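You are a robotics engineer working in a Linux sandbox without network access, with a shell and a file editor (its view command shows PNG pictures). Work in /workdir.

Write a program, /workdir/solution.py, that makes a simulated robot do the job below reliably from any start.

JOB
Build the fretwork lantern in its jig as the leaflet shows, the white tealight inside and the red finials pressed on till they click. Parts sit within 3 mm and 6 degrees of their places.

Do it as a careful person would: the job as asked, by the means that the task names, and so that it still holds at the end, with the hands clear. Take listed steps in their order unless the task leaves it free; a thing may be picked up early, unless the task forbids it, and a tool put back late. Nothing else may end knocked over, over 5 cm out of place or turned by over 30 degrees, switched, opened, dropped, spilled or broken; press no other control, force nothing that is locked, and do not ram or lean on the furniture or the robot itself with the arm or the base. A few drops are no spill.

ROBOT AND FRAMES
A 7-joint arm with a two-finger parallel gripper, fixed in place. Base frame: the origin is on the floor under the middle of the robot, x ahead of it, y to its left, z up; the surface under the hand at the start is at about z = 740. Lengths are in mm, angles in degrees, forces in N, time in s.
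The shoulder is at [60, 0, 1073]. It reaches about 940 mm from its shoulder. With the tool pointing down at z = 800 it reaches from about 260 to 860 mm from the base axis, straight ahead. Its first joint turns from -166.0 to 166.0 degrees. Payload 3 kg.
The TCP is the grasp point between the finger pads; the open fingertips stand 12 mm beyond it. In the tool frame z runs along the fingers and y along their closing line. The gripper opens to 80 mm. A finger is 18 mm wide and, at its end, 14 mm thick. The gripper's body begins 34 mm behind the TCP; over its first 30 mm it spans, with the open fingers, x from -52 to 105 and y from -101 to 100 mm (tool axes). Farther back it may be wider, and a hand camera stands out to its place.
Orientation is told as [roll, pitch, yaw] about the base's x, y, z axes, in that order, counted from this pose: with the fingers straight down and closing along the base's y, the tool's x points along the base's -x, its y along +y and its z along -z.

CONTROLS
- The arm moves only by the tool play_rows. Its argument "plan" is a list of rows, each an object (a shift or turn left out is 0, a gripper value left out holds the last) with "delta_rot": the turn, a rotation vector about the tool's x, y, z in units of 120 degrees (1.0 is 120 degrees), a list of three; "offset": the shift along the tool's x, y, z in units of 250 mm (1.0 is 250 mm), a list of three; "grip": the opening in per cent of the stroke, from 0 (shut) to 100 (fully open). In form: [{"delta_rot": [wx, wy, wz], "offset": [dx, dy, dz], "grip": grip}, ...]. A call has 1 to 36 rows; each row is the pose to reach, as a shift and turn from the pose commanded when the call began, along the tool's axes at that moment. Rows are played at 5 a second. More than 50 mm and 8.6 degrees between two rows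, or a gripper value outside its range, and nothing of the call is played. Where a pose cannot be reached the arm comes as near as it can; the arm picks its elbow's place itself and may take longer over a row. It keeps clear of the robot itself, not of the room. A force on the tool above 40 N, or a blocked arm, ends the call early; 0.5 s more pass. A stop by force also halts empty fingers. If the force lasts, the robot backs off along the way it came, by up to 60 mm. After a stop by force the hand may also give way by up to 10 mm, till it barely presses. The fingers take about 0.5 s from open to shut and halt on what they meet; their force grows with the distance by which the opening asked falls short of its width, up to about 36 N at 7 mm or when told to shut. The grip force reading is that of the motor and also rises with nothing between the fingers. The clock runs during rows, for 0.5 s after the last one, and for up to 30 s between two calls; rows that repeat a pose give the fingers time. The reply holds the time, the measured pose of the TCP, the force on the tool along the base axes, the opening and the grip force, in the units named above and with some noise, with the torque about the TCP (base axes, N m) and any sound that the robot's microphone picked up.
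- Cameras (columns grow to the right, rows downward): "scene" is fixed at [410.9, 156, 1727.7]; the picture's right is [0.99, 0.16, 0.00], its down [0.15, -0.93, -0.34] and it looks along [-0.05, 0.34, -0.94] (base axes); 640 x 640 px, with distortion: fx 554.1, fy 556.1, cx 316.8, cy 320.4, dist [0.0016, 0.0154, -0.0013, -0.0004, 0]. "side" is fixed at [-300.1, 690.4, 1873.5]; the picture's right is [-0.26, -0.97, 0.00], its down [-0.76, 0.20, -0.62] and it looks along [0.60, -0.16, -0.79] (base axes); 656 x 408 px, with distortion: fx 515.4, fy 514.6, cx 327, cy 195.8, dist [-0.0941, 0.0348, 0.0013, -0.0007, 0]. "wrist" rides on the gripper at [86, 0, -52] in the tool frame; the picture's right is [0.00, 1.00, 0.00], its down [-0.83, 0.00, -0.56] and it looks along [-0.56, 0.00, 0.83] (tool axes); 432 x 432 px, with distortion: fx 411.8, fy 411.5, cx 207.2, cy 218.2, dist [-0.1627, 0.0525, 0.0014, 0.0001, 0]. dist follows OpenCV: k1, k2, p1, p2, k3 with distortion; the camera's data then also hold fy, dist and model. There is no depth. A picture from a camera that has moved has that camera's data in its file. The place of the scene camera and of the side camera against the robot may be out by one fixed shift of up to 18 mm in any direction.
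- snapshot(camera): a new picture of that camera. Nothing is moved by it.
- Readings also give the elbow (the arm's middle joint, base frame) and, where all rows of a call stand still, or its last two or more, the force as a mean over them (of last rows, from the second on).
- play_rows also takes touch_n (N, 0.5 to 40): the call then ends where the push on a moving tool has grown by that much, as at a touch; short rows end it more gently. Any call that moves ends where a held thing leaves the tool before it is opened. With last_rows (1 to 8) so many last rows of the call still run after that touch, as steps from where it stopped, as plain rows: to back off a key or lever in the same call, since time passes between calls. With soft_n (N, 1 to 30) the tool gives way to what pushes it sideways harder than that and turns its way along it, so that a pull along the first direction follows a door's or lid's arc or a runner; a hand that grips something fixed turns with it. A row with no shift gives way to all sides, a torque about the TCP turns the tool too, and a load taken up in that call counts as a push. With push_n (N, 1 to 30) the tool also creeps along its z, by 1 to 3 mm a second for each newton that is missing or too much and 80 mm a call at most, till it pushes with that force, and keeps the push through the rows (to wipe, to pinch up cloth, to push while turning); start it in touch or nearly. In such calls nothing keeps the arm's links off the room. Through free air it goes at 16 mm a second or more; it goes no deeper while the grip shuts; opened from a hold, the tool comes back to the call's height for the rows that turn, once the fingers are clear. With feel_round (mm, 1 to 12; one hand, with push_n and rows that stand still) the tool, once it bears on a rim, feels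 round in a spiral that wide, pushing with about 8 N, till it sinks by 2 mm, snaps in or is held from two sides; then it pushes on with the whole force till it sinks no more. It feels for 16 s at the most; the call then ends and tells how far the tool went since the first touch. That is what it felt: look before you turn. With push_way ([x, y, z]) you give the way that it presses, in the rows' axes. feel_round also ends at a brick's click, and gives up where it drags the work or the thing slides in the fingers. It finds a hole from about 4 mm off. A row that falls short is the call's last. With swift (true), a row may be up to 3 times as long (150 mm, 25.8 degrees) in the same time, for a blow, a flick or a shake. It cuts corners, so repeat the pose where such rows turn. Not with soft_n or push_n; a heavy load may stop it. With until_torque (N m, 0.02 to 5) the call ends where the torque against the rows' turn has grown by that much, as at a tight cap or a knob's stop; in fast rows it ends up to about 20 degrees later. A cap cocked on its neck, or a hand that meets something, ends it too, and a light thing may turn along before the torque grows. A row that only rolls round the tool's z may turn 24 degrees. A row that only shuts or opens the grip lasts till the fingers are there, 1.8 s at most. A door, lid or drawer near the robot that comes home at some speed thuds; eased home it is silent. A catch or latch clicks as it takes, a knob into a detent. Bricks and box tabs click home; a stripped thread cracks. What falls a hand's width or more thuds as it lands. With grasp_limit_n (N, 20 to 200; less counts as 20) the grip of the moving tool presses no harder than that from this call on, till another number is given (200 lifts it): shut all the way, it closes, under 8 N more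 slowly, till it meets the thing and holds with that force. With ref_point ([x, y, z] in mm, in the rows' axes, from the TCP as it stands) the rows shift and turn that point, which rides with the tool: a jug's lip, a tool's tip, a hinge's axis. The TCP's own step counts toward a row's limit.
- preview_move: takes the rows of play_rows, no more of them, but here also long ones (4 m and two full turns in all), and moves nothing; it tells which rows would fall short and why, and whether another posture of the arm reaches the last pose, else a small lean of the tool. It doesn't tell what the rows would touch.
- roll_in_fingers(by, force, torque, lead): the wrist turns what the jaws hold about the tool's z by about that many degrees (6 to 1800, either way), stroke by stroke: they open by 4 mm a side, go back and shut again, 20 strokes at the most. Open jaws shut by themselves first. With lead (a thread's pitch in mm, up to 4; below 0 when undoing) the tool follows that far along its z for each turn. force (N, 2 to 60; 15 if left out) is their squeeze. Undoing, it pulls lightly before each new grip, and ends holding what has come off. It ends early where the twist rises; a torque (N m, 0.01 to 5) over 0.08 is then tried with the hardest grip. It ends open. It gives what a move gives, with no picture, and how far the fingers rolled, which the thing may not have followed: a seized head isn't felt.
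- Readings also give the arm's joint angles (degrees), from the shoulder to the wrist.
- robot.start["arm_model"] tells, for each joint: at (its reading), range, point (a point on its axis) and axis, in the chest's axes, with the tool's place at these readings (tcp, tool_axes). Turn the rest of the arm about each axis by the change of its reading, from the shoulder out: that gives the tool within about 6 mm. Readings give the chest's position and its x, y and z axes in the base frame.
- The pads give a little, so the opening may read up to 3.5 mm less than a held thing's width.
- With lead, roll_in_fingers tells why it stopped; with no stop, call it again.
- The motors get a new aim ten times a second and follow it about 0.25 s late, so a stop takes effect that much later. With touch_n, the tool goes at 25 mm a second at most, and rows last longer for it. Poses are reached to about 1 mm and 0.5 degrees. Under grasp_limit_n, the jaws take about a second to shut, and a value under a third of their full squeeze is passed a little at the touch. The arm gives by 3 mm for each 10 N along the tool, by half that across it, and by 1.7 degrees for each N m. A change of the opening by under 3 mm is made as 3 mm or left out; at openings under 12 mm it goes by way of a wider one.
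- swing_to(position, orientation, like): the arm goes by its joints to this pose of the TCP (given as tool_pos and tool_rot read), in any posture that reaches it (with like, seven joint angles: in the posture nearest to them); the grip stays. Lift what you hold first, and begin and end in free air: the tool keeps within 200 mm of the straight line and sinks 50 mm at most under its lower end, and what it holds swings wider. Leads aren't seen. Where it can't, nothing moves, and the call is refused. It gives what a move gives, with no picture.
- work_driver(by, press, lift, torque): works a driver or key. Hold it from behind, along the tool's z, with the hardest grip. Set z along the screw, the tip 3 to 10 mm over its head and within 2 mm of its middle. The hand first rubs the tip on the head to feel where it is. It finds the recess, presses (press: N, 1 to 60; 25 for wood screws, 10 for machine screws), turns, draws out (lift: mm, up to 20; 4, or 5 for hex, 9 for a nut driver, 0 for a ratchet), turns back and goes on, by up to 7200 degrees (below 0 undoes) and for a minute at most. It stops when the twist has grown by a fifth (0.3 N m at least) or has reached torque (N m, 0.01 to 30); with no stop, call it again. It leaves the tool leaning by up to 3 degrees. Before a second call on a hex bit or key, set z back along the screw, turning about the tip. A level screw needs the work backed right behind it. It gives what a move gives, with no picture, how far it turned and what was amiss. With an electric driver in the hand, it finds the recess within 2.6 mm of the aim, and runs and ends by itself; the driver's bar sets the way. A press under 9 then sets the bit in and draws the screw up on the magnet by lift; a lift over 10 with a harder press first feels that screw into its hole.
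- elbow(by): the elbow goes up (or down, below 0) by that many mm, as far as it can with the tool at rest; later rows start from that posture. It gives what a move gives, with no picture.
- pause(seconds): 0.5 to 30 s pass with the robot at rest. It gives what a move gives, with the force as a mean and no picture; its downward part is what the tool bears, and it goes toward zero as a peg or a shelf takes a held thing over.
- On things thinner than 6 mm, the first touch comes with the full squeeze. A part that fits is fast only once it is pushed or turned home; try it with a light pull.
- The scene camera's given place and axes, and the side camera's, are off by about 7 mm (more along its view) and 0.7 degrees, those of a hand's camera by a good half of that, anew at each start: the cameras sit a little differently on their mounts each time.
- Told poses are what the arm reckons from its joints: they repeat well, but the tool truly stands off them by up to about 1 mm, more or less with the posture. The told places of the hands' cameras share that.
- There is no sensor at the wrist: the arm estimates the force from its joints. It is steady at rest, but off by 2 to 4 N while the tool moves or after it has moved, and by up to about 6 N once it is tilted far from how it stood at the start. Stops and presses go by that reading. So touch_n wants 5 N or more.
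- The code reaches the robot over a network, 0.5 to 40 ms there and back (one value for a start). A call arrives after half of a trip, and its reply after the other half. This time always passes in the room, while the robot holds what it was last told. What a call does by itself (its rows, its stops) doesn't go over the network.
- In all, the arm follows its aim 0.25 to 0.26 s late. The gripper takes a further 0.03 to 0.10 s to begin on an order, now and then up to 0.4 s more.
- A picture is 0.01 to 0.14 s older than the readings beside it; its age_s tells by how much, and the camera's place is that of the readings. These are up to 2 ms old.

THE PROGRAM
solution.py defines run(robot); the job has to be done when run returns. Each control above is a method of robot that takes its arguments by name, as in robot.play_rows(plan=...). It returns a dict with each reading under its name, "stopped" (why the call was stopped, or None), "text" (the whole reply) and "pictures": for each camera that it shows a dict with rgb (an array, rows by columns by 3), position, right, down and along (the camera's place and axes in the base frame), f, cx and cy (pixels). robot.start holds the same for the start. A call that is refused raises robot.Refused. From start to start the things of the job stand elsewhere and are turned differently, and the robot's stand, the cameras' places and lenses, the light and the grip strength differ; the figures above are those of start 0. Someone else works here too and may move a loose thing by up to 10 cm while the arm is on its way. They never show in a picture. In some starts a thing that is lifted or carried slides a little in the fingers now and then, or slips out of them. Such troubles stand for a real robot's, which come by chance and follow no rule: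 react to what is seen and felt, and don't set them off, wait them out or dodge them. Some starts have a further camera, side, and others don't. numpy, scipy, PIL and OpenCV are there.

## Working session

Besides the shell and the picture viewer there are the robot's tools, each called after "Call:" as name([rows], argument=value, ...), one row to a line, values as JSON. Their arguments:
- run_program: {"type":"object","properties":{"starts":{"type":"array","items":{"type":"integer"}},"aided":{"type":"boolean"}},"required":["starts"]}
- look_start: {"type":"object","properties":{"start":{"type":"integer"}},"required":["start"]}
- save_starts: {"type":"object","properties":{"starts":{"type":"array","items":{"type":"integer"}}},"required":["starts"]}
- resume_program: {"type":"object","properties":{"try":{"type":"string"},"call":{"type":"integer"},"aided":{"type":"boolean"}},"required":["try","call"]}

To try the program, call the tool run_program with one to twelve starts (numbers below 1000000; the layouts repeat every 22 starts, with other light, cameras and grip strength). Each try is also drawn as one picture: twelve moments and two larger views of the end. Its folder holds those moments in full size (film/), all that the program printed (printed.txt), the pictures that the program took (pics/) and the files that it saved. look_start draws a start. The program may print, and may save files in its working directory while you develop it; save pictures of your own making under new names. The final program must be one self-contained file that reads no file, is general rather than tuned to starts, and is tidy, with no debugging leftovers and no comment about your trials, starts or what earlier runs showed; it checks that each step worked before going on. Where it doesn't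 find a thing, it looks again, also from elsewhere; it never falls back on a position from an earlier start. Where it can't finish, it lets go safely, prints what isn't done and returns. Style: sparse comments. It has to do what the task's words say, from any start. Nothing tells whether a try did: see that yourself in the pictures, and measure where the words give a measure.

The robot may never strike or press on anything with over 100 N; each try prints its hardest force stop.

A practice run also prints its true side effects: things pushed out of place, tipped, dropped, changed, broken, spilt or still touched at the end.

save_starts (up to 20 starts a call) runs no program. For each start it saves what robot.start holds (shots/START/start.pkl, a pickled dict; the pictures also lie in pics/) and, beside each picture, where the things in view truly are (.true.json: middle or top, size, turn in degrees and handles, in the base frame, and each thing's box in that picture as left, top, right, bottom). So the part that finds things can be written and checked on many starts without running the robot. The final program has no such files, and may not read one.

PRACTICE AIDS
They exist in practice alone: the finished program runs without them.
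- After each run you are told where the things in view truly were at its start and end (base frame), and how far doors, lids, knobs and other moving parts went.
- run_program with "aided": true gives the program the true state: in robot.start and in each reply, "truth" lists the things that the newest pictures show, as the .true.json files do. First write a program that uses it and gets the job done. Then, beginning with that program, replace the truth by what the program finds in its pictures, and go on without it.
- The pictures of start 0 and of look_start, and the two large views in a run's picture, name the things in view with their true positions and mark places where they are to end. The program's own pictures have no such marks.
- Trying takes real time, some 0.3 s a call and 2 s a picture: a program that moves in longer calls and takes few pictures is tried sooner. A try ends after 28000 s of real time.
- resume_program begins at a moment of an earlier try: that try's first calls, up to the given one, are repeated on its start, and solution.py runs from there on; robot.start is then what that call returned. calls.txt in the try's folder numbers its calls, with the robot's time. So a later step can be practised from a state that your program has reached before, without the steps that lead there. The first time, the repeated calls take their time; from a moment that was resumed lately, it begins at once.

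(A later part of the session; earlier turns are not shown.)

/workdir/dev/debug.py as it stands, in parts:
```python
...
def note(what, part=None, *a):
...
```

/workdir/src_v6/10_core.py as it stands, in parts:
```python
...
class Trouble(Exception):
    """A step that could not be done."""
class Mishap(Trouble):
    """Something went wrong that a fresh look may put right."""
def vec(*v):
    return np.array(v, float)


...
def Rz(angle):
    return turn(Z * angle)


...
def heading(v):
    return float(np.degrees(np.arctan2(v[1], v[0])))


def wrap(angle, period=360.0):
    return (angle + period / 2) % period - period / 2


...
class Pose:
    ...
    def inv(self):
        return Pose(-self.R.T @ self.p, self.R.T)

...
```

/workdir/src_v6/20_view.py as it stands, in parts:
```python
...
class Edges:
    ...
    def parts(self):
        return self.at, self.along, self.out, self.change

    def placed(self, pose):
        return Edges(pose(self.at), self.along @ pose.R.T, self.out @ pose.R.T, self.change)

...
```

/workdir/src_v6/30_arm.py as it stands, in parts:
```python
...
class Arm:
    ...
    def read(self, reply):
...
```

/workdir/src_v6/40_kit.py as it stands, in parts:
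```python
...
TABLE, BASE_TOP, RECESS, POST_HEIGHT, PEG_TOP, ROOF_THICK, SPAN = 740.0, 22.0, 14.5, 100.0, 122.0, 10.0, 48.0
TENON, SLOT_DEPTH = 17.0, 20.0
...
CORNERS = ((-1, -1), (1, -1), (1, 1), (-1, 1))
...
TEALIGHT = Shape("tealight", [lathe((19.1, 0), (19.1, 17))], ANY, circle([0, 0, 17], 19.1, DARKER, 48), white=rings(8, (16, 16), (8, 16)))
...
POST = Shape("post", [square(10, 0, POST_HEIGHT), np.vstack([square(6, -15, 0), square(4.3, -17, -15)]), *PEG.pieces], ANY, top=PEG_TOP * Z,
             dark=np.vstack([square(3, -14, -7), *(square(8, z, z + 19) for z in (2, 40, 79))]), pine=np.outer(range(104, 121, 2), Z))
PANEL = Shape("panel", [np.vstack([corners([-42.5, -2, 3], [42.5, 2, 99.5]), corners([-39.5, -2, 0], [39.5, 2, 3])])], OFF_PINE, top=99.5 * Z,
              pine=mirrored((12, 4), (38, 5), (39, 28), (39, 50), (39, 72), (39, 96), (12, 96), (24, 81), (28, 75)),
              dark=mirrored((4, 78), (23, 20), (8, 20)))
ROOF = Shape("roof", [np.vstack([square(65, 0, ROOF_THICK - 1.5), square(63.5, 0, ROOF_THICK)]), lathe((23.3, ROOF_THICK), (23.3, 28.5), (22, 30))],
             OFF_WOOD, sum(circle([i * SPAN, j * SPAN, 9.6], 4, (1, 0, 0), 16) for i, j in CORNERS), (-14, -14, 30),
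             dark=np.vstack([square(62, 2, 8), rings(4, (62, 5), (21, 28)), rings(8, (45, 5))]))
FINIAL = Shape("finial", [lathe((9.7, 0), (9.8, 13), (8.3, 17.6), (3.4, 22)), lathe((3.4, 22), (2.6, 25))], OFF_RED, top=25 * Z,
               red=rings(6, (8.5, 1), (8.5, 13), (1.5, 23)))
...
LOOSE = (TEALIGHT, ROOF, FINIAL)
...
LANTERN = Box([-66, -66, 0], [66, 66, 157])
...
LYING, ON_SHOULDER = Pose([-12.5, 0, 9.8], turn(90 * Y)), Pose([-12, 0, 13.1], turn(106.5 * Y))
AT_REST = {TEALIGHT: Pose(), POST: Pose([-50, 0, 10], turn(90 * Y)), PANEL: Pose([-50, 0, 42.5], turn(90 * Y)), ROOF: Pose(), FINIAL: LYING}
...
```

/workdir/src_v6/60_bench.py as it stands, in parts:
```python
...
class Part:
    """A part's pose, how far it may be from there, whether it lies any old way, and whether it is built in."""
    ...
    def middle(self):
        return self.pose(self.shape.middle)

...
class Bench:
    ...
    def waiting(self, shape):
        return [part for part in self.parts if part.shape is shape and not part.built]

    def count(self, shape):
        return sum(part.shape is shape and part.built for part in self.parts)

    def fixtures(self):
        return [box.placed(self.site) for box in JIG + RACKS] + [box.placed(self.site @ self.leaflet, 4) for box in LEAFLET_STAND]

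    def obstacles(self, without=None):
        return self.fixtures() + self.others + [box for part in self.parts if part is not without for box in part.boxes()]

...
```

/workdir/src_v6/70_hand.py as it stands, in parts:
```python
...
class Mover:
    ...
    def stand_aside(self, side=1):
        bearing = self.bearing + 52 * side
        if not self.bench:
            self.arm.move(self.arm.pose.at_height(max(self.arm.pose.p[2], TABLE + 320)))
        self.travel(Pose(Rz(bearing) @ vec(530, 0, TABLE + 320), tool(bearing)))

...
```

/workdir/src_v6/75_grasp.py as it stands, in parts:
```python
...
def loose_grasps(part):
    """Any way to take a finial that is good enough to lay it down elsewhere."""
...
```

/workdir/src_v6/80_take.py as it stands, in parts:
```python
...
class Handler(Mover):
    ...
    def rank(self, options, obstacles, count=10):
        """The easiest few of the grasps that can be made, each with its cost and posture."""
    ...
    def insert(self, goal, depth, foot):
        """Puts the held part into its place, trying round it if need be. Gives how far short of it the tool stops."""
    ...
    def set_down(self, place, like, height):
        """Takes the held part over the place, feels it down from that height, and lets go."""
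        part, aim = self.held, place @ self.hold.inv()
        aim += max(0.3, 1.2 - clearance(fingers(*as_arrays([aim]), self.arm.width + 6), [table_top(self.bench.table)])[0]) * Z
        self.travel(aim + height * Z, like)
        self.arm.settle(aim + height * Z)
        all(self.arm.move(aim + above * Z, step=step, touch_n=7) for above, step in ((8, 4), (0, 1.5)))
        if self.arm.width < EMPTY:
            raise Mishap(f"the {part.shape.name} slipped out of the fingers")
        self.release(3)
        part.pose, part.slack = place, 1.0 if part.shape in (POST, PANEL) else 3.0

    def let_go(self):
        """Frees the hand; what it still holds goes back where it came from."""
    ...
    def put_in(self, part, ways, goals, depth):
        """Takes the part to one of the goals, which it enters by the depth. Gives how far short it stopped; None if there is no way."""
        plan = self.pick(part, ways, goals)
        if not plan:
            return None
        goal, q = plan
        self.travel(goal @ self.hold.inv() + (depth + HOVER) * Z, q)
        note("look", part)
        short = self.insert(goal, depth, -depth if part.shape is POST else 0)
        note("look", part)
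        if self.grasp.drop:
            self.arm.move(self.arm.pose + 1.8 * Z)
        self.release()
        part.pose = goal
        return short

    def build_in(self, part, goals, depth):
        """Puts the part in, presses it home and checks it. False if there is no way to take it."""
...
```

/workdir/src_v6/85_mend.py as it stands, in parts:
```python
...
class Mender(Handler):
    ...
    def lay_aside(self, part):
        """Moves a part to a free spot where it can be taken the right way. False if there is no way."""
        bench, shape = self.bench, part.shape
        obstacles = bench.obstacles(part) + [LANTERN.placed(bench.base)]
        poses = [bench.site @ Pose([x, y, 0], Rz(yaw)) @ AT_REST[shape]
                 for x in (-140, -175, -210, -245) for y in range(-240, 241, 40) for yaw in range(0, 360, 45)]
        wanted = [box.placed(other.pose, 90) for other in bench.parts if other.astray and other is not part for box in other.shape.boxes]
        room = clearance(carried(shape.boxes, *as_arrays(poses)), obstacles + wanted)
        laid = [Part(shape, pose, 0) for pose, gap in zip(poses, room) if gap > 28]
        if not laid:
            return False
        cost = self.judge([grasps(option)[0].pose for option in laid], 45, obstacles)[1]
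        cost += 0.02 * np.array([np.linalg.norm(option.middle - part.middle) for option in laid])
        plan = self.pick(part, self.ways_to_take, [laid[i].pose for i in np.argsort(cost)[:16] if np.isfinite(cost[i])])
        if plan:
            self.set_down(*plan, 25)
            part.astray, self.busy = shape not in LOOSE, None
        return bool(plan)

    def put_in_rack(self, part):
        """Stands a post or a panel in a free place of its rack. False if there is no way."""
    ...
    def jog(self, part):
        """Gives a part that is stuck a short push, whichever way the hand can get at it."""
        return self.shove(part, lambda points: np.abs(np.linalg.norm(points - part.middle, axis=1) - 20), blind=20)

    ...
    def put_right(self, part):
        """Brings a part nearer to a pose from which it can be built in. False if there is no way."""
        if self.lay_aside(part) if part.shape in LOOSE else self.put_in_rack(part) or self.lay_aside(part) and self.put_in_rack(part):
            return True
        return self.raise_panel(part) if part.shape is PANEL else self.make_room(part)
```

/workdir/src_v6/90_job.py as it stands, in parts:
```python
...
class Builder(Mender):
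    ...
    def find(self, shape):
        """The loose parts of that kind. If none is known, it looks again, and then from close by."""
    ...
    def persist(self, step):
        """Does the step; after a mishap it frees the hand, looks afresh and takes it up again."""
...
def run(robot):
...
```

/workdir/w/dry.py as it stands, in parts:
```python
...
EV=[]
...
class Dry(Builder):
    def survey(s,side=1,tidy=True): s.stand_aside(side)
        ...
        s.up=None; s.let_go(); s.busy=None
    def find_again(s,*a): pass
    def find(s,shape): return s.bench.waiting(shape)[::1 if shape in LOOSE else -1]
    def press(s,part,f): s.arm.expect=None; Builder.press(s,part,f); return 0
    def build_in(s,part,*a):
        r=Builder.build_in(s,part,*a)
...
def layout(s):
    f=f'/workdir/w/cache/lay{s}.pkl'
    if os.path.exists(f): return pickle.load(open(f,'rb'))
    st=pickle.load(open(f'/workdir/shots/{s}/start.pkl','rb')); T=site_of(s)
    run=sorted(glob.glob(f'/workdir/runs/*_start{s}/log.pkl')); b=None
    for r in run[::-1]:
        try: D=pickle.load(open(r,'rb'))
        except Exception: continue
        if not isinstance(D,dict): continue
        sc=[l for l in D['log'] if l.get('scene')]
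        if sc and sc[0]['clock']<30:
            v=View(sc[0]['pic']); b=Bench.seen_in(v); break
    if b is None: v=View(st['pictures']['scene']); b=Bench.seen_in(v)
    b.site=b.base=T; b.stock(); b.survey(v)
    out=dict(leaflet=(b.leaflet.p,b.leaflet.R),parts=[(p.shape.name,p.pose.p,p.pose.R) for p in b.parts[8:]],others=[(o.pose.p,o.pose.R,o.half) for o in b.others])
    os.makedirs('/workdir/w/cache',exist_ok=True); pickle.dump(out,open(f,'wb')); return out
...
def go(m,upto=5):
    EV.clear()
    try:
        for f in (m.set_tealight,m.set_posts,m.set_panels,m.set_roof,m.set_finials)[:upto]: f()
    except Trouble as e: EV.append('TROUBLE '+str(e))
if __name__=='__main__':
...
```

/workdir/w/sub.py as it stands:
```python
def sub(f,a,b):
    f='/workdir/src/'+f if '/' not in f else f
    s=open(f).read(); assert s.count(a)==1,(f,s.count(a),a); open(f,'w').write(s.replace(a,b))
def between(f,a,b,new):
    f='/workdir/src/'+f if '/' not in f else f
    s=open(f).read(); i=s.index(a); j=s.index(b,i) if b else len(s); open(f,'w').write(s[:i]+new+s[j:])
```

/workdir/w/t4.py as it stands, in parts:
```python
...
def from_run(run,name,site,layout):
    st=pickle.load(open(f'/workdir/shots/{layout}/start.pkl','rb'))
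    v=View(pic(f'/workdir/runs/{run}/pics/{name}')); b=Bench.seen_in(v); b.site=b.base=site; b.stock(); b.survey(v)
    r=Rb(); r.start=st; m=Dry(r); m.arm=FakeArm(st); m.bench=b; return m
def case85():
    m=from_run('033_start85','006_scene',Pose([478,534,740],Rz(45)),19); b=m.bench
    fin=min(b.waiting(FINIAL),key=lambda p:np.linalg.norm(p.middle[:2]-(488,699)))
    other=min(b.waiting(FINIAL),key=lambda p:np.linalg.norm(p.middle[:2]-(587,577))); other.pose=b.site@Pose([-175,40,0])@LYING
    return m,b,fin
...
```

```bash
cd /workdir && cat > w/t5.py <<'E'
from t4 import *
m=from_run('033_start85','150_scene',Pose([478,534,740],Rz(45)),19); b=m.bench
for p in b.parts[8:]: print(p.shape.name,b.site.inv()(p.middle).round(),round(wrap(heading(p.pose.R[:,2])-45)))
print('others',[(b.site.inv()(o.pose.p).round(),o.half.round()) for o in b.others]); b.others=[]
m0,b0,_=case85(); b.leaflet=b0.leaflet
post=b.waiting(POST)[-1]; post.pose=b.base@Pose([48,-48,22]); post.built=True
fin=min(b.waiting(FINIAL),key=lambda p:np.linalg.norm(p.middle[:2]-(558,639)))
for dx in (0,-1,-2,1):
    b.leaflet=b0.leaflet+dx*X; old=fin.pose
    r=m.rank(loose_grasps(fin),b.obstacles(fin)); EV.clear()
    print(dx,[round(c) for c,*_ in r],m.lay_aside(fin),EV); fin.pose=old; fin.slack=3
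E
cd w && python3 t5.py; cat ../src/90_job.py
```

```text
roof [-185.  -70.    5.] -160
finial [131.  18.  10.] -63
finial [  56. -127.   10.] 135
finial [-218.   66.   10.] 72
finial [-111. -267.   10.] -166
others []
0 [43] True ['[1fi(131,18) c26]']
-1 [43] True ['[1fi(131,18) c26]']
-2 [43] True ['[1fi(131,18) c26]']
1 [43] True ['[1fi(131,18) c26]']


# ---------------------------------------------------------------- the job

class Builder(Mender):

    def begin(self):
        for side in (1, -1):
            self.stand_aside(side)
            view = self.arm.overview()
            self.bench = Bench.seen_in(view)
            if self.bench:
                break
        else:
            raise Mishap("the jig is not to be seen")
        self.bench.stock()
        self.bench.survey(view)
        self.calibrate()
        self.bench.stock()
        for post in self.bench.waiting(POST):
            self.read_grooves(post)
        self.survey()

    def find(self, shape):
        """The loose parts of that kind. If none is known, it looks again, and then from close by."""
        bench = self.bench
        for side in (1, -1):
            if not bench.waiting(shape):
                self.survey(side)
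        for x, y in ((0, 0), (60, 220), (0, 440), (-220, 330), (-220, 110), (-220, -110), (-220, -330), (0, -440), (60, -220), (240, -330)):
            if not bench.waiting(shape) and shape in LOOSE:
                view = self.view_of(bench.site([x, y, 0]), 380)
                if view:
                    bench.search(view)
        for y in (0, 250):
            if not bench.waiting(shape):
                bench.parts += filter(None, [self.look_for(shape, bench.site([0, y, 0]), self.survey(tidy=False))])
        if not bench.waiting(shape):
            raise Trouble(f"a {shape.name} is nowhere to be seen")
        return bench.waiting(shape)[::1 if shape in LOOSE else -1]

    def places(self, offset, yaws):
        return [self.bench.base @ Pose(offset, Rz(yaw)) for yaw in yaws]

    def build_one(self, shape, *place):
        """Builds in a part of that kind; first it sees to those gone astray, and makes room where none can be taken."""
        moved = []
        for _ in range(24):
            parts = self.find(shape)
            if any(self.put_right(part) for part in self.bench.parts if part.astray):
                continue
            if any(self.build_in(part, *place) for part in parts if not part.astray):
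                return
            near = [other for kind in LOOSE[::-1] for other in self.bench.waiting(kind)
                    if other not in moved and any(np.linalg.norm(other.middle - part.middle) < 130 for part in parts)]
            moved.append(next(filter(self.lay_aside, near), None) or next(filter(self.make_room, near), None))
            if not moved[-1] and not any(self.jog(part) for part in parts if part.astray):
                self.find_again(parts[0], parts[0].middle)
                raise Mishap(f"no {shape.name} can be taken")
        raise Trouble(f"no {shape.name} can be brought to where it can be taken")

    def free_finials(self):
        """Takes away the finials that the finished lantern would shut in."""
        bench = self.bench
        for part in bench.waiting(FINIAL):
            later = bench.fixtures() + bench.others + [LANTERN.placed(bench.base)]
            if not any(cost < 25 for cost, *_ in self.rank(loose_grasps(part), later)):
                note("shut in", part, bench.site.inv()(part.middle))
                self.lay_aside(part)

    def set_tealight(self):
        if not self.bench.count(TEALIGHT):
            self.build_one(TEALIGHT, self.places([0, 0, RECESS], range(0, 360, 30)), BASE_TOP - RECESS)

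    def set_posts(self):
        for k in (1, 0, 2, 3)[self.bench.count(POST):]:
            i, j = CORNERS[k]
            self.free_finials()
            self.build_one(POST, self.places([i * SPAN, j * SPAN, BASE_TOP], [90 * k]), TENON)

    def set_panels(self):
        for yaw in (-90, 0, 180, 90)[self.bench.count(PANEL):]:
            self.build_one(PANEL, self.places(Rz(yaw) @ vec(SPAN, 0, BASE_TOP), [yaw + 90, yaw - 90]), POST_HEIGHT)

    def set_roof(self):
        self.survey()
        if not self.bench.count(ROOF):
            self.build_one(ROOF, self.places([0, 0, BASE_TOP + POST_HEIGHT], (0, 90, 180, 270)), PEG_TOP - POST_HEIGHT)

    def set_finials(self):
        self.survey()
        for i, j in CORNERS[self.bench.count(FINIAL):]:
            self.build_one(FINIAL, self.places([i * SPAN, j * SPAN, BASE_TOP + POST_HEIGHT + ROOF_THICK], range(0, 360, 15)), 12)

    def persist(self, step):
        """Does the step; after a mishap it frees the hand, looks afresh and takes it up again."""
        for attempt in range(12):
            try:
                if attempt:
                    self.recover()
                return step()
            except (Mishap, self.arm.robot.Refused) as mishap:
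                note("MISHAP", None, str(mishap))
                note("look", self.held)
                last = mishap
        raise Trouble(last)


def run(robot):
    builder = Builder(robot)
    steps = [("finding the jig", builder.begin), ("the tealight", builder.set_tealight), ("the posts", builder.set_posts),
             ("the panels", builder.set_panels), ("the roof", builder.set_roof), ("the finials", builder.set_finials)]
    try:
        while steps:
            builder.persist(steps[0][1])
            steps.pop(0)
    except Exception as trouble:
        note("trace")
        print(f"Stopped: {trouble}. Not done: {', '.join(name for name, _ in steps)}.")
    for finish in (builder.let_go, builder.stand_aside):
            finish()
```

```bash
cd /workdir && cat > /tmp/ed.py <<'E'
import sys; sys.path.insert(0,'/workdir/w')
from sub import *
sub('90_job.py','''class Builder(Mender):

    def begin(self):''','''def turns(offset, yaws):
    return [Pose(offset, Rz(yaw)) for yaw in yaws]


# The parts in the leaflet's order, each with the poses on the base in which it may end, and how deep it enters.
PLAN = [(TEALIGHT, turns(RECESS * Z, range(0, 360, 30)), BASE_TOP - RECESS),
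        *((POST, turns(Rz(yaw) @ vec(-SPAN, -SPAN, BASE_TOP), [yaw]), TENON) for yaw in (90, 0, 180, 270)),
        *((PANEL, turns(Rz(yaw) @ vec(SPAN, 0, BASE_TOP), (yaw + 90, yaw - 90)), POST_HEIGHT) for yaw in (-90, 0, 180, 90)),
        (ROOF, turns((BASE_TOP + POST_HEIGHT) * Z, (0, 90, 180, 270)), PEG_TOP - POST_HEIGHT),
        *((FINIAL, turns([i * SPAN, j * SPAN, BASE_TOP + POST_HEIGHT + ROOF_THICK], range(0, 360, 15)), 12) for i, j in CORNERS)]


class Builder(Mender):
    """Works through the plan."""

    def __init__(self, robot):
        super().__init__(robot)
        self.may_take_down = True

    @property
    def progress(self):
        return sum(part.built for part in self.bench.parts) if self.bench else 0

    def begin(self):''')
sub('90_job.py','''                self.survey(side)
''','''                self.survey(side, tidy=False)
''')
between('90_job.py','    def places(self, offset, yaws):','    def persist(self, step):','''    def take_down(self, part):
        """Takes the lantern apart again until a part beside it can be moved. False if there is no point in that."""
        bench = self.bench
        if not self.may_take_down or bench.count(FINIAL) or np.linalg.norm(part.middle - bench.base.p) > 250:
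            return False
        note("take down", part, self.progress)
        for shape, places, _ in PLAN[1:self.progress][::-1]:
            last = min(bench.parts, key=lambda other: np.linalg.norm(other.middle - bench.base(places[0](shape.middle))))
            if not (self.lay_aside if shape is ROOF else self.put_in_rack)(last):
                break
            if self.put_right(part):
                return True
        self.may_take_down = False
        return True

    def shut_in(self, effort):
        """The finials that could not be taken with that effort once the lantern stands."""
        later = self.bench.fixtures() + self.bench.others + [LANTERN.placed(self.bench.base)]
        return [part for part in self.bench.waiting(FINIAL) if not any(cost < effort for cost, *_ in self.rank(loose_grasps(part), later))]

    def free_finials(self):
        for part in self.shut_in(25):
            note("shut in", part, self.bench.site.inv()(part.middle))
            self.lay_aside(part)
        for _ in range(4):
            if not any(self.put_right(part) or self.take_down(part) for part in self.shut_in(np.inf)):
                break

    def build_next(self):
        """Builds in the part that is due; first it sees to those gone astray, and makes room where none can be taken."""
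        moved = []
        for _ in range(24):
            shape, places, depth = PLAN[self.progress]
            parts = self.find(shape)
            if any(self.put_right(part) for part in self.bench.parts if part.astray):
                continue
            if any(self.build_in(part, [self.bench.base @ place for place in places], depth) for part in parts if not part.astray):
                return
            near = [other for kind in LOOSE[::-1] for other in self.bench.waiting(kind)
                    if other not in moved and any(np.linalg.norm(other.middle - part.middle) < 130 for part in parts)]
            moved.append(next(filter(self.lay_aside, near), None) or next(filter(self.make_room, near), None))
            if not moved[-1] and not any(self.take_down(part) or self.jog(part) for part in parts if part.astray):
                self.find_again(parts[0], parts[0].middle)
                raise Mishap(f"no {shape.name} can be taken")
        raise Trouble(f"no {shape.name} can be brought to where it can be taken")

    def advance(self):
        if self.progress == len(PLAN):
            return
        if self.progress and not self.bench.count(FINIAL):
            if PLAN[self.progress][0] in LOOSE:
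                self.survey()
            self.free_finials()
        self.build_next()

''')
between('90_job.py','def run(robot):',None,'''def run(robot):
    builder = Builder(robot)
    try:
        builder.build()
    except Exception as trouble:
        note("trace")
        print(f"Stopped: {trouble}. Not built in: {', '.join(shape.name for shape, *_ in PLAN[builder.progress:])}.")
    for finish in (builder.let_go, builder.stand_aside):
        with contextlib.suppress(Exception):
            finish()
''')
sub('90_job.py','''        raise Trouble(last)
''','''        raise Trouble(last)

    def build(self):
        self.persist(self.begin)
        for _ in range(4 * len(PLAN)):
            self.persist(self.advance)
        if self.progress < len(PLAN):
            raise Trouble("the work does not get on")
''')
sub('80_take.py','''        part.pose = goal
''','''        part.pose, part.built = goal, False
''')
sub('80_take.py','''        part.pose, part.slack = place, 1.0 if part.shape in (POST, PANEL) else 3.0
''','''        part.pose, part.slack, part.built = place, 1.0 if part.shape in (POST, PANEL) else 3.0, False
''')
sub('/workdir/w/dry.py','''        for f in (m.set_tealight,m.set_posts,m.set_panels,m.set_roof,m.set_finials)[:upto]: f()
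''','''        for _ in range(50):
            if m.progress<(0,1,5,9,10,14)[upto]: m.advance()
''')
sub('/workdir/w/dry.py','''    def find_again(s,*a): pass
''','''    def find_again(s,*a): pass
    def take_down(s,part):
        n=s.progress; r=Builder.take_down(s,part); EV.append(f'DOWN{n}>{s.progress}{"" if s.may_take_down else "x"}' if r else 'nodown'); return r
''')
E
python3 /tmp/ed.py && cat > w/t5.py <<'E'
from t4 import *
for stage in (2,5,9,10):
    m,b,fin=case85(); old=fin.pose; fin.pose=b.site@Pose([-200,150,0])@LYING
    EV.clear(); t0=time.time()
    while m.progress<stage: m.advance()
    fin.pose=Pose([560,641,740],Rz(-18))@LYING; fin.slack=3
    pre=list(EV); go(m); print(stage,m.progress,pre,EV,round(time.time()-t0),flush=True)
E
cd w && python3 t5.py; cd ..; cat dev/p3.py dev/p4.py dev/res.py dev/f2.py dev/e9.py | head -80
```

```text
2 14 [] ['[2fi(133,19) NO]', '[2fi(133,19) NO]', '[1fi(133,19) c10]', 'DOWN2>1', '[12fi(-176,40) c0]', '[13fi(56,-127) c4]'] 27
5 14 [] ['[5fi(133,19) NO]', '[5fi(133,19) NO]', '[4fi(133,19) NO]', '[3fi(133,19) NO]', '[2fi(133,19) NO]', '[1fi(133,19) c10]', 'DOWN5>1', '[12fi(-176,40) c0]', '[13fi(56,-127) c4]'] 50
9 13 [] ['[9fi(133,19) NO]', '[9fi(133,19) NO]', '[8fi(133,19) NO]', '[7fi(133,19) NO]', '[6fi(133,19) NO]', 'DOWN9>6x', '[6fi(133,19) NO]', 'nodown', '[7fi(133,19) NO]', '[7fi(133,19) NO]', 'nodown', '[8fi(133,19) NO]', '[8fi(133,19) NO]', 'nodown', '[9fi(133,19) NO]', '[9fi(133,19) NO]', 'nodown', '[10fi(133,19) NO]', '[10fi(133,19) NO]', 'nodown', '[11fi(-176,40) c0]', '[12fi(56,-127) c4]', '[13fi(133,19) NO]', 'TROUBLE no finial can be taken'] 97
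10 13 [] ['[10fi(133,19) NO]', '[10fi(133,19) NO]', '[9ro(0,0) c0]', '[9fi(133,19) NO]', '[8fi(133,19) NO]', '[7fi(133,19) NO]', '[6fi(133,19) NO]', 'DOWN10>6x', '[6fi(133,19) NO]', 'nodown', '[7fi(133,19) NO]', '[7fi(133,19) NO]', 'nodown', '[8fi(133,19) NO]', '[8fi(133,19) NO]', 'nodown', '[9fi(133,19) NO]', '[9fi(133,19) NO]', 'nodown', '[10fi(133,19) NO]', '[10fi(133,19) NO]', 'nodown', '[11fi(-176,40) c0]', '[12fi(56,-127) c4]', '[13fi(133,19) NO]', 'TROUBLE no finial can be taken'] 98
UPTO = 6
def DROPS(rng, U):
    V = lambda: rng.uniform(0.1, 0.9)
    return {POST: [None] * rng.integers(4) + [V()], PANEL: [None] * rng.integers(4) + [V()], FINIAL: [None] * rng.integers(3) + [V(), None, V()]}
UPTO = 4
def DROPS(rng, U):
    V = lambda: rng.uniform(0.05, 0.45)
    return {POST: [None] * rng.integers(4) + [V()], PANEL: [None] * rng.integers(4) + [V()]}

def resumed(robot):
    st = dict(robot.start); st['arm_model'] = {'at': [-59.5, 0.92, -0.95, 127.78, 0.0, 51.23, -60.53], 'range': [[-164.0, 164.0], [-99.0, 99.0], [-164.0, 164.0], [6.0, 174.0], [-164.0, 164.0], [-33.0, 179.0], [-209.0, 119.0]], 'point': [[60.0, 0.0, 0.0], [60.0, 0.0, 0.0], [62.6, -4.3, 316.0], [103.2, -76.1, 314.6], [276.4, -381.7, 138.9], [276.4, -381.7, 138.9], [319.9, -458.4, 32.0]], 'axis': [[0.0, 0.0, 1.0], [0.8616, 0.5075, 0.0], [0.0081, -0.0138, 0.9999], [0.8699, 0.4932, -0.0003], [0.3847, -0.679, -0.6252], [0.87, 0.4931, -0.0002], [0.0005, -0.0012, -1.0]], 'slides': [False, False, False, False, False, False, False], 'tcp': [319.9, -458.5, -68.0], 'tool_axes': [[-1.0, -0.0013, -0.0005], [-0.0013, 1.0, -0.0012], [0.0005, -0.0012, -1.0]]} if 'arm_model' not in st else st['arm_model']
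    b = Builder.__new__(Builder); B[0] = b; robot.start.update(arm_model=st['arm_model'])
    b.arm = Arm(robot); b.held = b.hold = b.busy = b.grasp = b.gripped = b.source = None; b.failed = []
    b.arm.mount, b.arm.joint_error = Pose([88.32466590465071, -2.674929206242723, -54.674199427298504],[[0.0019347347264418425, -0.82810011584469, -0.5605768947607005], [0.9999777900689671, -0.001973129095673902, 0.006366013694418686], [-0.0063777872592319824, -0.5605767609342925, 0.8280779063168474]]), np.array([0.0, 0.08, 0.0, 0.05, -0.04, -0.01, -0.04]); b.arm.read(b.arm.reply); b.arm.aim = b.arm.pose
    b.bench = Bench(Pose([427.8691984246435, -511.84037578081904, 739.2334311633449],[[0.7081856259517904, 0.7060262878925054, 0.0], [-0.7060262878925054, 0.7081856259517904, 0.0], [0.0, 0.0, 1.0000000000000002]]), Pose([-543.7536264204774, 42.888840686605434, 1281.359573584605],[[-0.09091478216299596, -0.9259571181188069, 0.36652137425990405], [-0.9958584888156031, 0.08475885785926834, -0.03289082346636314], [-0.0006104409538108272, -0.36799368393969206, -0.9298280894565059]]), Pose([160.843414975595, 82.19990630448828, 2.0407381612130848e-05],[[0.9988338214104008, 0.04828040182326278, -2.545662269845025e-06], [-0.04828040181833351, 0.9988338214119531, 1.963546895393595e-06], [2.637494406121955e-06, -1.8383514517626238e-06, 0.999999999994832]])); b.bench.base = Pose([427.76617929242786, -511.8916086325214, 739.2334311633449],[[0.7079692735108869, 0.7062432355530686, 0.0], [-0.7062432355530686, 0.7079692735108869, 0.0], [0.0, 0.0, 1.0000000000000002]])
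    b.bench.others = [Box(-vec(*[18.933303833007812, 6.057888031005859, 12.5]),[18.933303833007812, 6.057888031005859, 12.5],Pose([295.5977783203125, -36.981689453125, 751.7334311633449],[[0.728524230880835, -0.6850200325680177, 0.0], [0.6850200325680177, 0.728524230880835, 0.0], [0.0, 0.0, 1.0]])),Box(-vec(*[19.200563430786133, 80.92924499511719, 12.5]),[19.200563430786133, 80.92924499511719, 12.5],Pose([70.69471740722656, -885.9323120117188, 751.7334311633449],[[0.8475739265380868, -0.5306773398712344, 0.0], [0.5306773398712344, 0.8475739265380868, 0.0], [0.0, 0.0, 1.0]])),Box(-vec(*[29.83185577392578, 122.95426177978516, 12.5]),[29.83185577392578, 122.95426177978516, 12.5],Pose([107.96293640136719, -841.0677490234375, 751.7334311633449],[[0.709385036227745, -0.7048211619809391, 0.0], [0.7048211619809391, 0.709385036227745, 0.0], [0.0, 0.0, 1.0]]))]
    b.bearing = -50.64660457942231
    b.bench.parts.append(Part(POST, Pose([427.6833294704526, -444.00940819745153, 761.2334311633449],[[-0.7062432355530687, 0.7079692735108868, 0.0], [-0.7079692735108868, -0.7062432355530687, 0.0], [0.0, 0.0, 1.0000000000000002]]), 0.5)); b.bench.parts[-1].built = True
    b.bench.parts.append(Part(POST, Pose([495.64837972749774, -511.8087588105461, 761.2334311633449],[[-0.7079692735108868, -0.7062432355530687, 0.0], [0.7062432355530687, -0.7079692735108868, 0.0], [0.0, 0.0, 1.0000000000000002]]), 0.5)); b.bench.parts[-1].built = True
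    b.bench.parts.append(Part(POST, Pose([359.883978857358, -511.9744584544967, 761.2334311633449],[[0.7079692735108869, 0.7062432355530686, 0.0], [-0.7062432355530686, 0.7079692735108869, 0.0], [0.0, 0.0, 1.0000000000000002]]), 0.5)); b.bench.parts[-1].built = True
    b.bench.parts.append(Part(POST, Pose([427.84902911440315, -579.7738090675913, 761.2334311633449],[[0.7062432355530687, -0.7079692735108868, 0.0], [0.7079692735108868, 0.7062432355530687, 0.0], [0.0, 0.0, 1.0000000000000002]]), 0.5)); b.bench.parts[-1].built = True
    b.bench.parts.append(Part(PANEL, Pose([393.7836541639053, -477.9919333259741, 761.2334311633449],[[0.7062432355530687, -0.7079692735108868, 0.0], [0.7079692735108868, 0.7062432355530687, 0.0], [0.0, 0.0, 1.0000000000000002]]), 0.5)); b.bench.parts[-1].built = True
    b.bench.parts.append(Part(PANEL, Pose([461.74870442095045, -545.7912839390688, 761.2334311633449],[[0.7062432355530687, -0.7079692735108868, 0.0], [0.7079692735108868, 0.7062432355530687, 0.0], [0.0, 0.0, 1.0000000000000002]]), 0.5)); b.bench.parts[-1].built = True
    b.bench.parts.append(Part(TEALIGHT, Pose([427.76617929242786, -511.8916086325214, 753.7334311633449],[[0.7062432355530687, -0.7079692735108868, 0.0], [0.7079692735108868, 0.7062432355530687, 0.0], [0.0, 0.0, 1.0000000000000002]]), 0.5)); b.bench.parts[-1].built = True
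    b.bench.parts.append(Part(PANEL, Pose([393.86650398588057, -545.8741337610439, 761.2334311633449],[[0.7079692735108869, 0.7062432355530686, 0.0], [-0.7062432355530686, 0.7079692735108869, 0.0], [0.0, 0.0, 1.0000000000000002]]), 0.5)); b.bench.parts[-1].built = True
    b.bench.parts.append(Part(ROOF, Pose([331.77252975845977, -683.2573026136213, 739.2334306324622],[[0.5665884975520692, -0.8240008946842703, -1.1001112835416035e-06], [0.8240008946849955, 0.5665884975513573, 9.067519000614042e-07], [-1.238539776261266e-07, -1.4202478785996157e-06, 0.9999999999989835]]), 3.0)); b.bench.parts[-1].built = False
    b.bench.parts.append(Part(FINIAL, Pose([209.02146332780922, -639.298157360183, 749.0334304001921],[[2.864283258014877e-08, -0.10425482457413321, 0.9945506178938385], [3.864369502288087e-09, 0.9945506178938389, 0.10425482457413317], [-0.9999999999999992, 8.571575903210466e-10, 2.8889626005367412e-08]]), 3.0)); b.bench.parts[-1].built = False
    b.bench.parts.append(Part(FINIAL, Pose([189.20753661951832, -531.3090670949135, 749.0334307641848],[[1.481282929153057e-08, -0.714631294337101, -0.6995013317743436], [-1.4450228065428137e-08, -0.6995013317743438, 0.7146312943371008], [-1.0000000000000002, -4.777575931910308e-10, -2.0688179002634845e-08]]), 3.0)); b.bench.parts[-1].built = False
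    b.bench.parts.append(Part(FINIAL, Pose([241.36463142453027, -822.7682835028202, 749.0334306146459],[[-2.111225769022748e-10, -0.7983932681153337, 0.6021363545145877], [3.0066398470791965e-09, 0.6021363545145876, 0.7983932681153338], [-0.9999999999999999, 1.9789660010045027e-09, 2.2733564347436853e-09]]), 3.0)); b.bench.parts[-1].built = False
    b.bench.parts.append(Part(FINIAL, Pose([119.43409995993122, -772.6586272024665, 749.0334308992295],[[1.0636782979132951e-08, -0.23219606096971865, 0.9726690029347836], [-1.2128855910718951e-09, 0.9726690029347838, 0.2321960609697187], [-1.0, -3.649555327686287e-09, 1.0064441838093102e-08]]), 3.0)); b.bench.parts[-1].built = False
    return b, Part(PANEL, Pose([496.27318737167167, -162.8517132454132, 741.2440959306299],[[0.7059945631268176, -0.18652941475135926, 0.6832118663108027], [0.7081212490495101, 0.20180242003982685, -0.6766388105264366], [-0.011660766695894456, 0.9615001615697139, 0.27455685353215864]]), 1.0, True)
def _run(robot):
    b, part = resumed(robot); b.bench.parts.append(part); PLAN.clear()
    try: b.persist({POST: b.set_posts, PANEL: b.set_panels, FINIAL: b.set_finials}[part.shape])
    except Trouble as e: say('TROUBLE', e); print('TROUBLE', e)
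    b.let_go(); b.stand_aside()
import sys
_travel = Mover.travel
PLAN = {}
def travel(self, goal, like=None, detour=True):
    if self.held and PLAN.get(self.held.shape) and not self.held.astray and like is not None and sys._getframe(1).f_code.co_name == 'put_in':
        u = PLAN[self.held.shape].pop(0)
        if u is not None:
            drop_in_transit(self, goal, like, u)
            raise Mishap('dropped (dev)')
    return _travel(self, goal, like, detour)
Mover.travel = travel
def _run(robot):
    b = Builder(robot); rng = np.random.default_rng(int(abs(robot.start['tool_pos'][0] * 10) + abs(robot.start['tool_pos'][1] * 1000)))
    U = lambda: rng.uniform(0.02, 0.98)
    PLAN.update(DROPS(rng, U))
    say({k.name: v for k, v in PLAN.items()})
    for step in (b.begin, b.set_tealight, b.set_posts, b.set_panels, b.set_roof, b.set_finials)[:UPTO]:
        try: b.persist(step)
        except Trouble as e:
            say('TROUBLE', step.__name__, e); print('TROUBLE', step.__name__, e)
            break
    b.let_go(); b.stand_aside()
```

```bash
cd /workdir && cat > w/t6.py <<'E'
from t4 import *
_pi=Dry.put_in
def put_in(s,part,*a):
    p0=s.bench.site.inv()(part.middle).round(); r=_pi(s,part,*a)
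    print(part.shape.name,p0[:2],'->',s.bench.site.inv()(part.middle).round()[:2] if r is not None else None, (round(s.last.cost),round(s.last.drop)) if r is not None else ''); return r
Dry.put_in=put_in
m,b,fin=case85(); old=fin.pose; fin.pose=b.site@Pose([-200,150,0])@LYING
while m.progress<9: m.advance()
fin.pose=Pose([560,641,740],Rz(-18))@LYING; fin.slack=3
m.take_down(fin)
E
cd w && python3 t6.py
```

```text
tealight [ 110. -203.] -> [ 0. -0.] (4, 2)
post [ 84. 170.] -> [ 48. -48.] (0, 0)
post [ 28. 170.] -> [-48. -48.] (0, 0)
post [-28. 170.] -> [48. 48.] (0, 0)
post [-84. 170.] -> [-48.  48.] (0, 0)
panel [ 84. 290.] -> [  0. -48.] (17, 10)
panel [ 28. 290.] -> [48.  0.] (0, 0)
panel [-28. 290.] -> [-48.  -0.] (0, 0)
panel [-84. 290.] -> [ 0. 48.] (0, 0)
panel [ 0. 48.] -> [-84. 290.] (0, 0)
panel [-48.  -0.] -> [-28. 290.] (0, 0)
panel [48.  0.] -> [ 28. 290.] (0, 0)
panel [  0. -48.] -> None 
```

```bash
cd /workdir && cat > /tmp/ed.py <<'E'
import sys; sys.path.insert(0,'/workdir/w')
from sub import *
sub('90_job.py','''            if not (self.lay_aside if shape is ROOF else self.put_in_rack)(last):
''','''            if not (shape is not ROOF and self.put_in_rack(last) or self.lay_aside(last)):
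''')
sub('90_job.py','''            if PLAN[self.progress][0] in LOOSE:
''','''            if not self.bench.count(PLAN[self.progress][0]):
''')
E
python3 /tmp/ed.py; cd w; cat >> t6.py <<'E'
print(m.progress,EV); EV.clear(); go(m); print(m.progress,EV)
E
python3 t6.py | tail -22
```

```text
panel [ 0. 48.] -> [-84. 290.] (0, 0)
panel [-48.  -0.] -> [-28. 290.] (0, 0)
panel [48.  0.] -> [ 28. 290.] (0, 0)
panel [  0. -48.] -> None 
6 ['[8fi(133,19) NO]', '[7fi(133,19) NO]', '[6fi(133,19) NO]', '[6pa(0,-48) NO]', 'DOWN9>6x']
panel [ 28. 290.] -> [48.  0.] (0, 0)
panel [-28. 290.] -> [-48.   0.] (0, 0)
panel [-84. 290.] -> [ 0. 48.] (0, 0)
roof [-185.  -70.] -> [0. 0.] (0, 0)
finial [-176.   40.] -> None 
finial [  56. -127.] -> None 
finial [133.  19.] -> None 
finial [-111. -267.] -> [-48. -48.] (3, 6)
finial [-176.   40.] -> None 
finial [  56. -127.] -> None 
finial [133.  19.] -> None 
finial [-210.   78.] -> [ 48. -48.] (0, 6)
finial [  56. -127.] -> None 
finial [133.  19.] -> None 
finial [-174. -121.] -> [48. 48.] (0, 6)
finial [133.  19.] -> None 
13 ['[6fi(133,19) NO]', '[6fi(133,19) NO]', 'nodown', '[7fi(133,19) NO]', '[7fi(133,19) NO]', 'nodown', '[8fi(133,19) NO]', '[8fi(133,19) NO]', 'nodown', '[9fi(133,19) NO]', '[9fi(133,19) NO]', 'nodown', '[10fi(133,19) NO]', '[10fi(133,19) NO]', 'nodown', '[11fi(-176,40) c0]', '[12fi(56,-127) c4]', '[13fi(133,19) NO]', 'TROUBLE no finial can be taken']
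```

```bash
cd /workdir && cat > /tmp/ed.py <<'E'
import sys; sys.path.insert(0,'/workdir/w')
from sub import *
sub('85_mend.py','''        bench, shape = self.bench, part.shape
        obstacles = bench.obstacles(part) + [LANTERN.placed(bench.base)]
        poses = [bench.site @ Pose([x, y, 0], Rz(yaw)) @ AT_REST[shape]
''','''        bench, shape = self.bench, part.shape
        obstacles, rest = bench.obstacles(part) + [LANTERN.placed(bench.base)], Pose() if part.built else AT_REST[shape]
        poses = [bench.site @ Pose([x, y, 0], Rz(yaw)) @ rest
''')
sub('85_mend.py','''            part.astray, self.busy = shape not in LOOSE, None
''','''            part.astray, self.busy = part.astray and shape not in LOOSE, None
''')
sub('90_job.py','''            if not (shape is not ROOF and self.put_in_rack(last) or self.lay_aside(last)):
''','''            if not (shape is not ROOF and self.put_in_rack(last) or shape is not POST and self.lay_aside(last)):
''')
E
python3 /tmp/ed.py; cd w;  python3 t6.py | tail -28 | cut -c1-300; cd ..; cat dev/drop.py
```

```text
panel [48.  0.] -> [ 28. 290.] (0, 0)
panel [  0. -48.] -> None 
post [-48.  48.] -> [-84. 170.] (0, 0)
post [48. 48.] -> [ 28. 170.] (0, 0)
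post [-48. -48.] -> [-28. 170.] (0, 0)
post [ 48. -48.] -> [ 84. 170.] (0, 0)
1 ['[8fi(133,19) NO]', '[7fi(133,19) NO]', '[6fi(133,19) NO]', '[5pa(0,-48) c0]', '[5fi(133,19) NO]', '[4fi(133,19) NO]', '[3fi(133,19) NO]', '[2fi(133,19) NO]', '[1fi(133,19) c10]', 'DOWN9>1']
post [ 84. 170.] -> [ 48. -48.] (0, 0)
post [-28. 170.] -> [-48. -48.] (0, 0)
post [ 28. 170.] -> [48. 48.] (0, 0)
post [-84. 170.] -> [-48.  48.] (0, 0)
panel [-210.  120.] -> [  0. -48.] (0, 0)
panel [ 28. 290.] -> [48.  0.] (0, 0)
panel [-28. 290.] -> [-48.   0.] (0, 0)
panel [-84. 290.] -> [ 0. 48.] (0, 0)
roof [-185.  -70.] -> [0. 0.] (0, 0)
finial [-176.   40.] -> None 
finial [  56. -127.] -> None 
finial [-210. -198.] -> [-48. -48.] (2, 6)
finial [-176.   40.] -> None 
finial [  56. -127.] -> None 
finial [-111. -267.] -> [ 48. -48.] (2, 6)
finial [-176.   40.] -> None 
finial [  56. -127.] -> None 
finial [-210.   78.] -> [48. 48.] (0, 6)
finial [  56. -127.] -> None 
finial [-174. -121.] -> [-48.  48.] (0, 6)
14 ['[12fi(-176,40) c0]', '[13fi(56,-127) c4]']
RNG = [None]
def drop_in_transit(b, goal, like, u):
    arm = b.arm; (first, last), postures = b.route(goal, like)
    P = [arm.pose.toward(first, t) for t in np.linspace(0, 1, 7)[1:]]
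    q = np.linspace(postures[1], postures[-2], max(14, int(np.abs(postures[1] - postures[-2]).max() / 7)))
    P += [Pose(p, R) for p, R in zip(*arm.chain.forward(q)[:2])][1:] + [last.toward(goal, t) for t in np.linspace(0, 1, 4)[1:]] + [goal] * 2
    k = int(u * (len(P) - 2)); P = P[:k + 2]; w = arm.width
    Q, prev = [], arm.aim
    for p in P:
        d, a = prev.gap(p); n = int(max(d / 45, a / 8)) + 1
        Q += [prev.toward(p, (i + 1) / n) for i in range(n)]; prev = p
    P = Q; k = len(P) - 2
    while len(P) > 30:
        arm.play(P[:20]); P = P[20:]; k -= 20
    back = arm.aim.inv()
    rows = [{"offset": (d.p / 250).tolist(), "delta_rot": (turn_of(d.R) / 120).tolist()} for d in (back @ p for p in P)]
    for r in rows[k:]: r['grip'] = (w + 8) / 0.8
    arm.read(arm.robot.play_rows(plan=rows)); arm.aim = arm.pose
    say('DROP', b.held.shape.name, round(u, 2), 'at', b.bench.site.inv()(arm.pose.p))
    arm.grip(0)
```

```bash
cd /workdir && cat > dev/t1.py <<'E'
_adv = Builder.advance
DONE = [0]
def advance(self):
    if self.progress == 10 and not DONE[0]:
        DONE[0] = 1
        fake = Part(FINIAL, self.bench.base, 0); pr = self.put_right
        self.put_right = lambda part: (self.progress <= 1) if part is fake else pr(part)
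        self.take_down(fake); say('TAKEN DOWN to', self.progress)
    _adv(self)
Builder.advance = advance
E
python3 - <<'E'
s=open('/workdir/dev/e9.py').read().replace('PLAN','DROPPLAN')
i=s.index('    for step in (b.begin')
s=s[:i]+'''    try:
        b.persist(b.begin)
        for _ in range(40):
            if b.progress < (0, 0, 1, 5, 9, 10, 14)[UPTO]: b.persist(b.advance)
    except Trouble as e:
        say('TROUBLE', b.progress, e); print('TROUBLE', b.progress, e)
    b.let_go(); b.stand_aside()
'''
s=s.replace("and like is not None and sys._getframe(1).f_code.co_name == 'put_in'","and like is not None and sys._getframe(2).f_code.co_name == 'build_in' and sys._getframe(1).f_code.co_name == 'put_in'")
open('/workdir/dev/e9.py','w').write(s)
E
./mk dev/t1.py
```

```text
1791 solution.py
```

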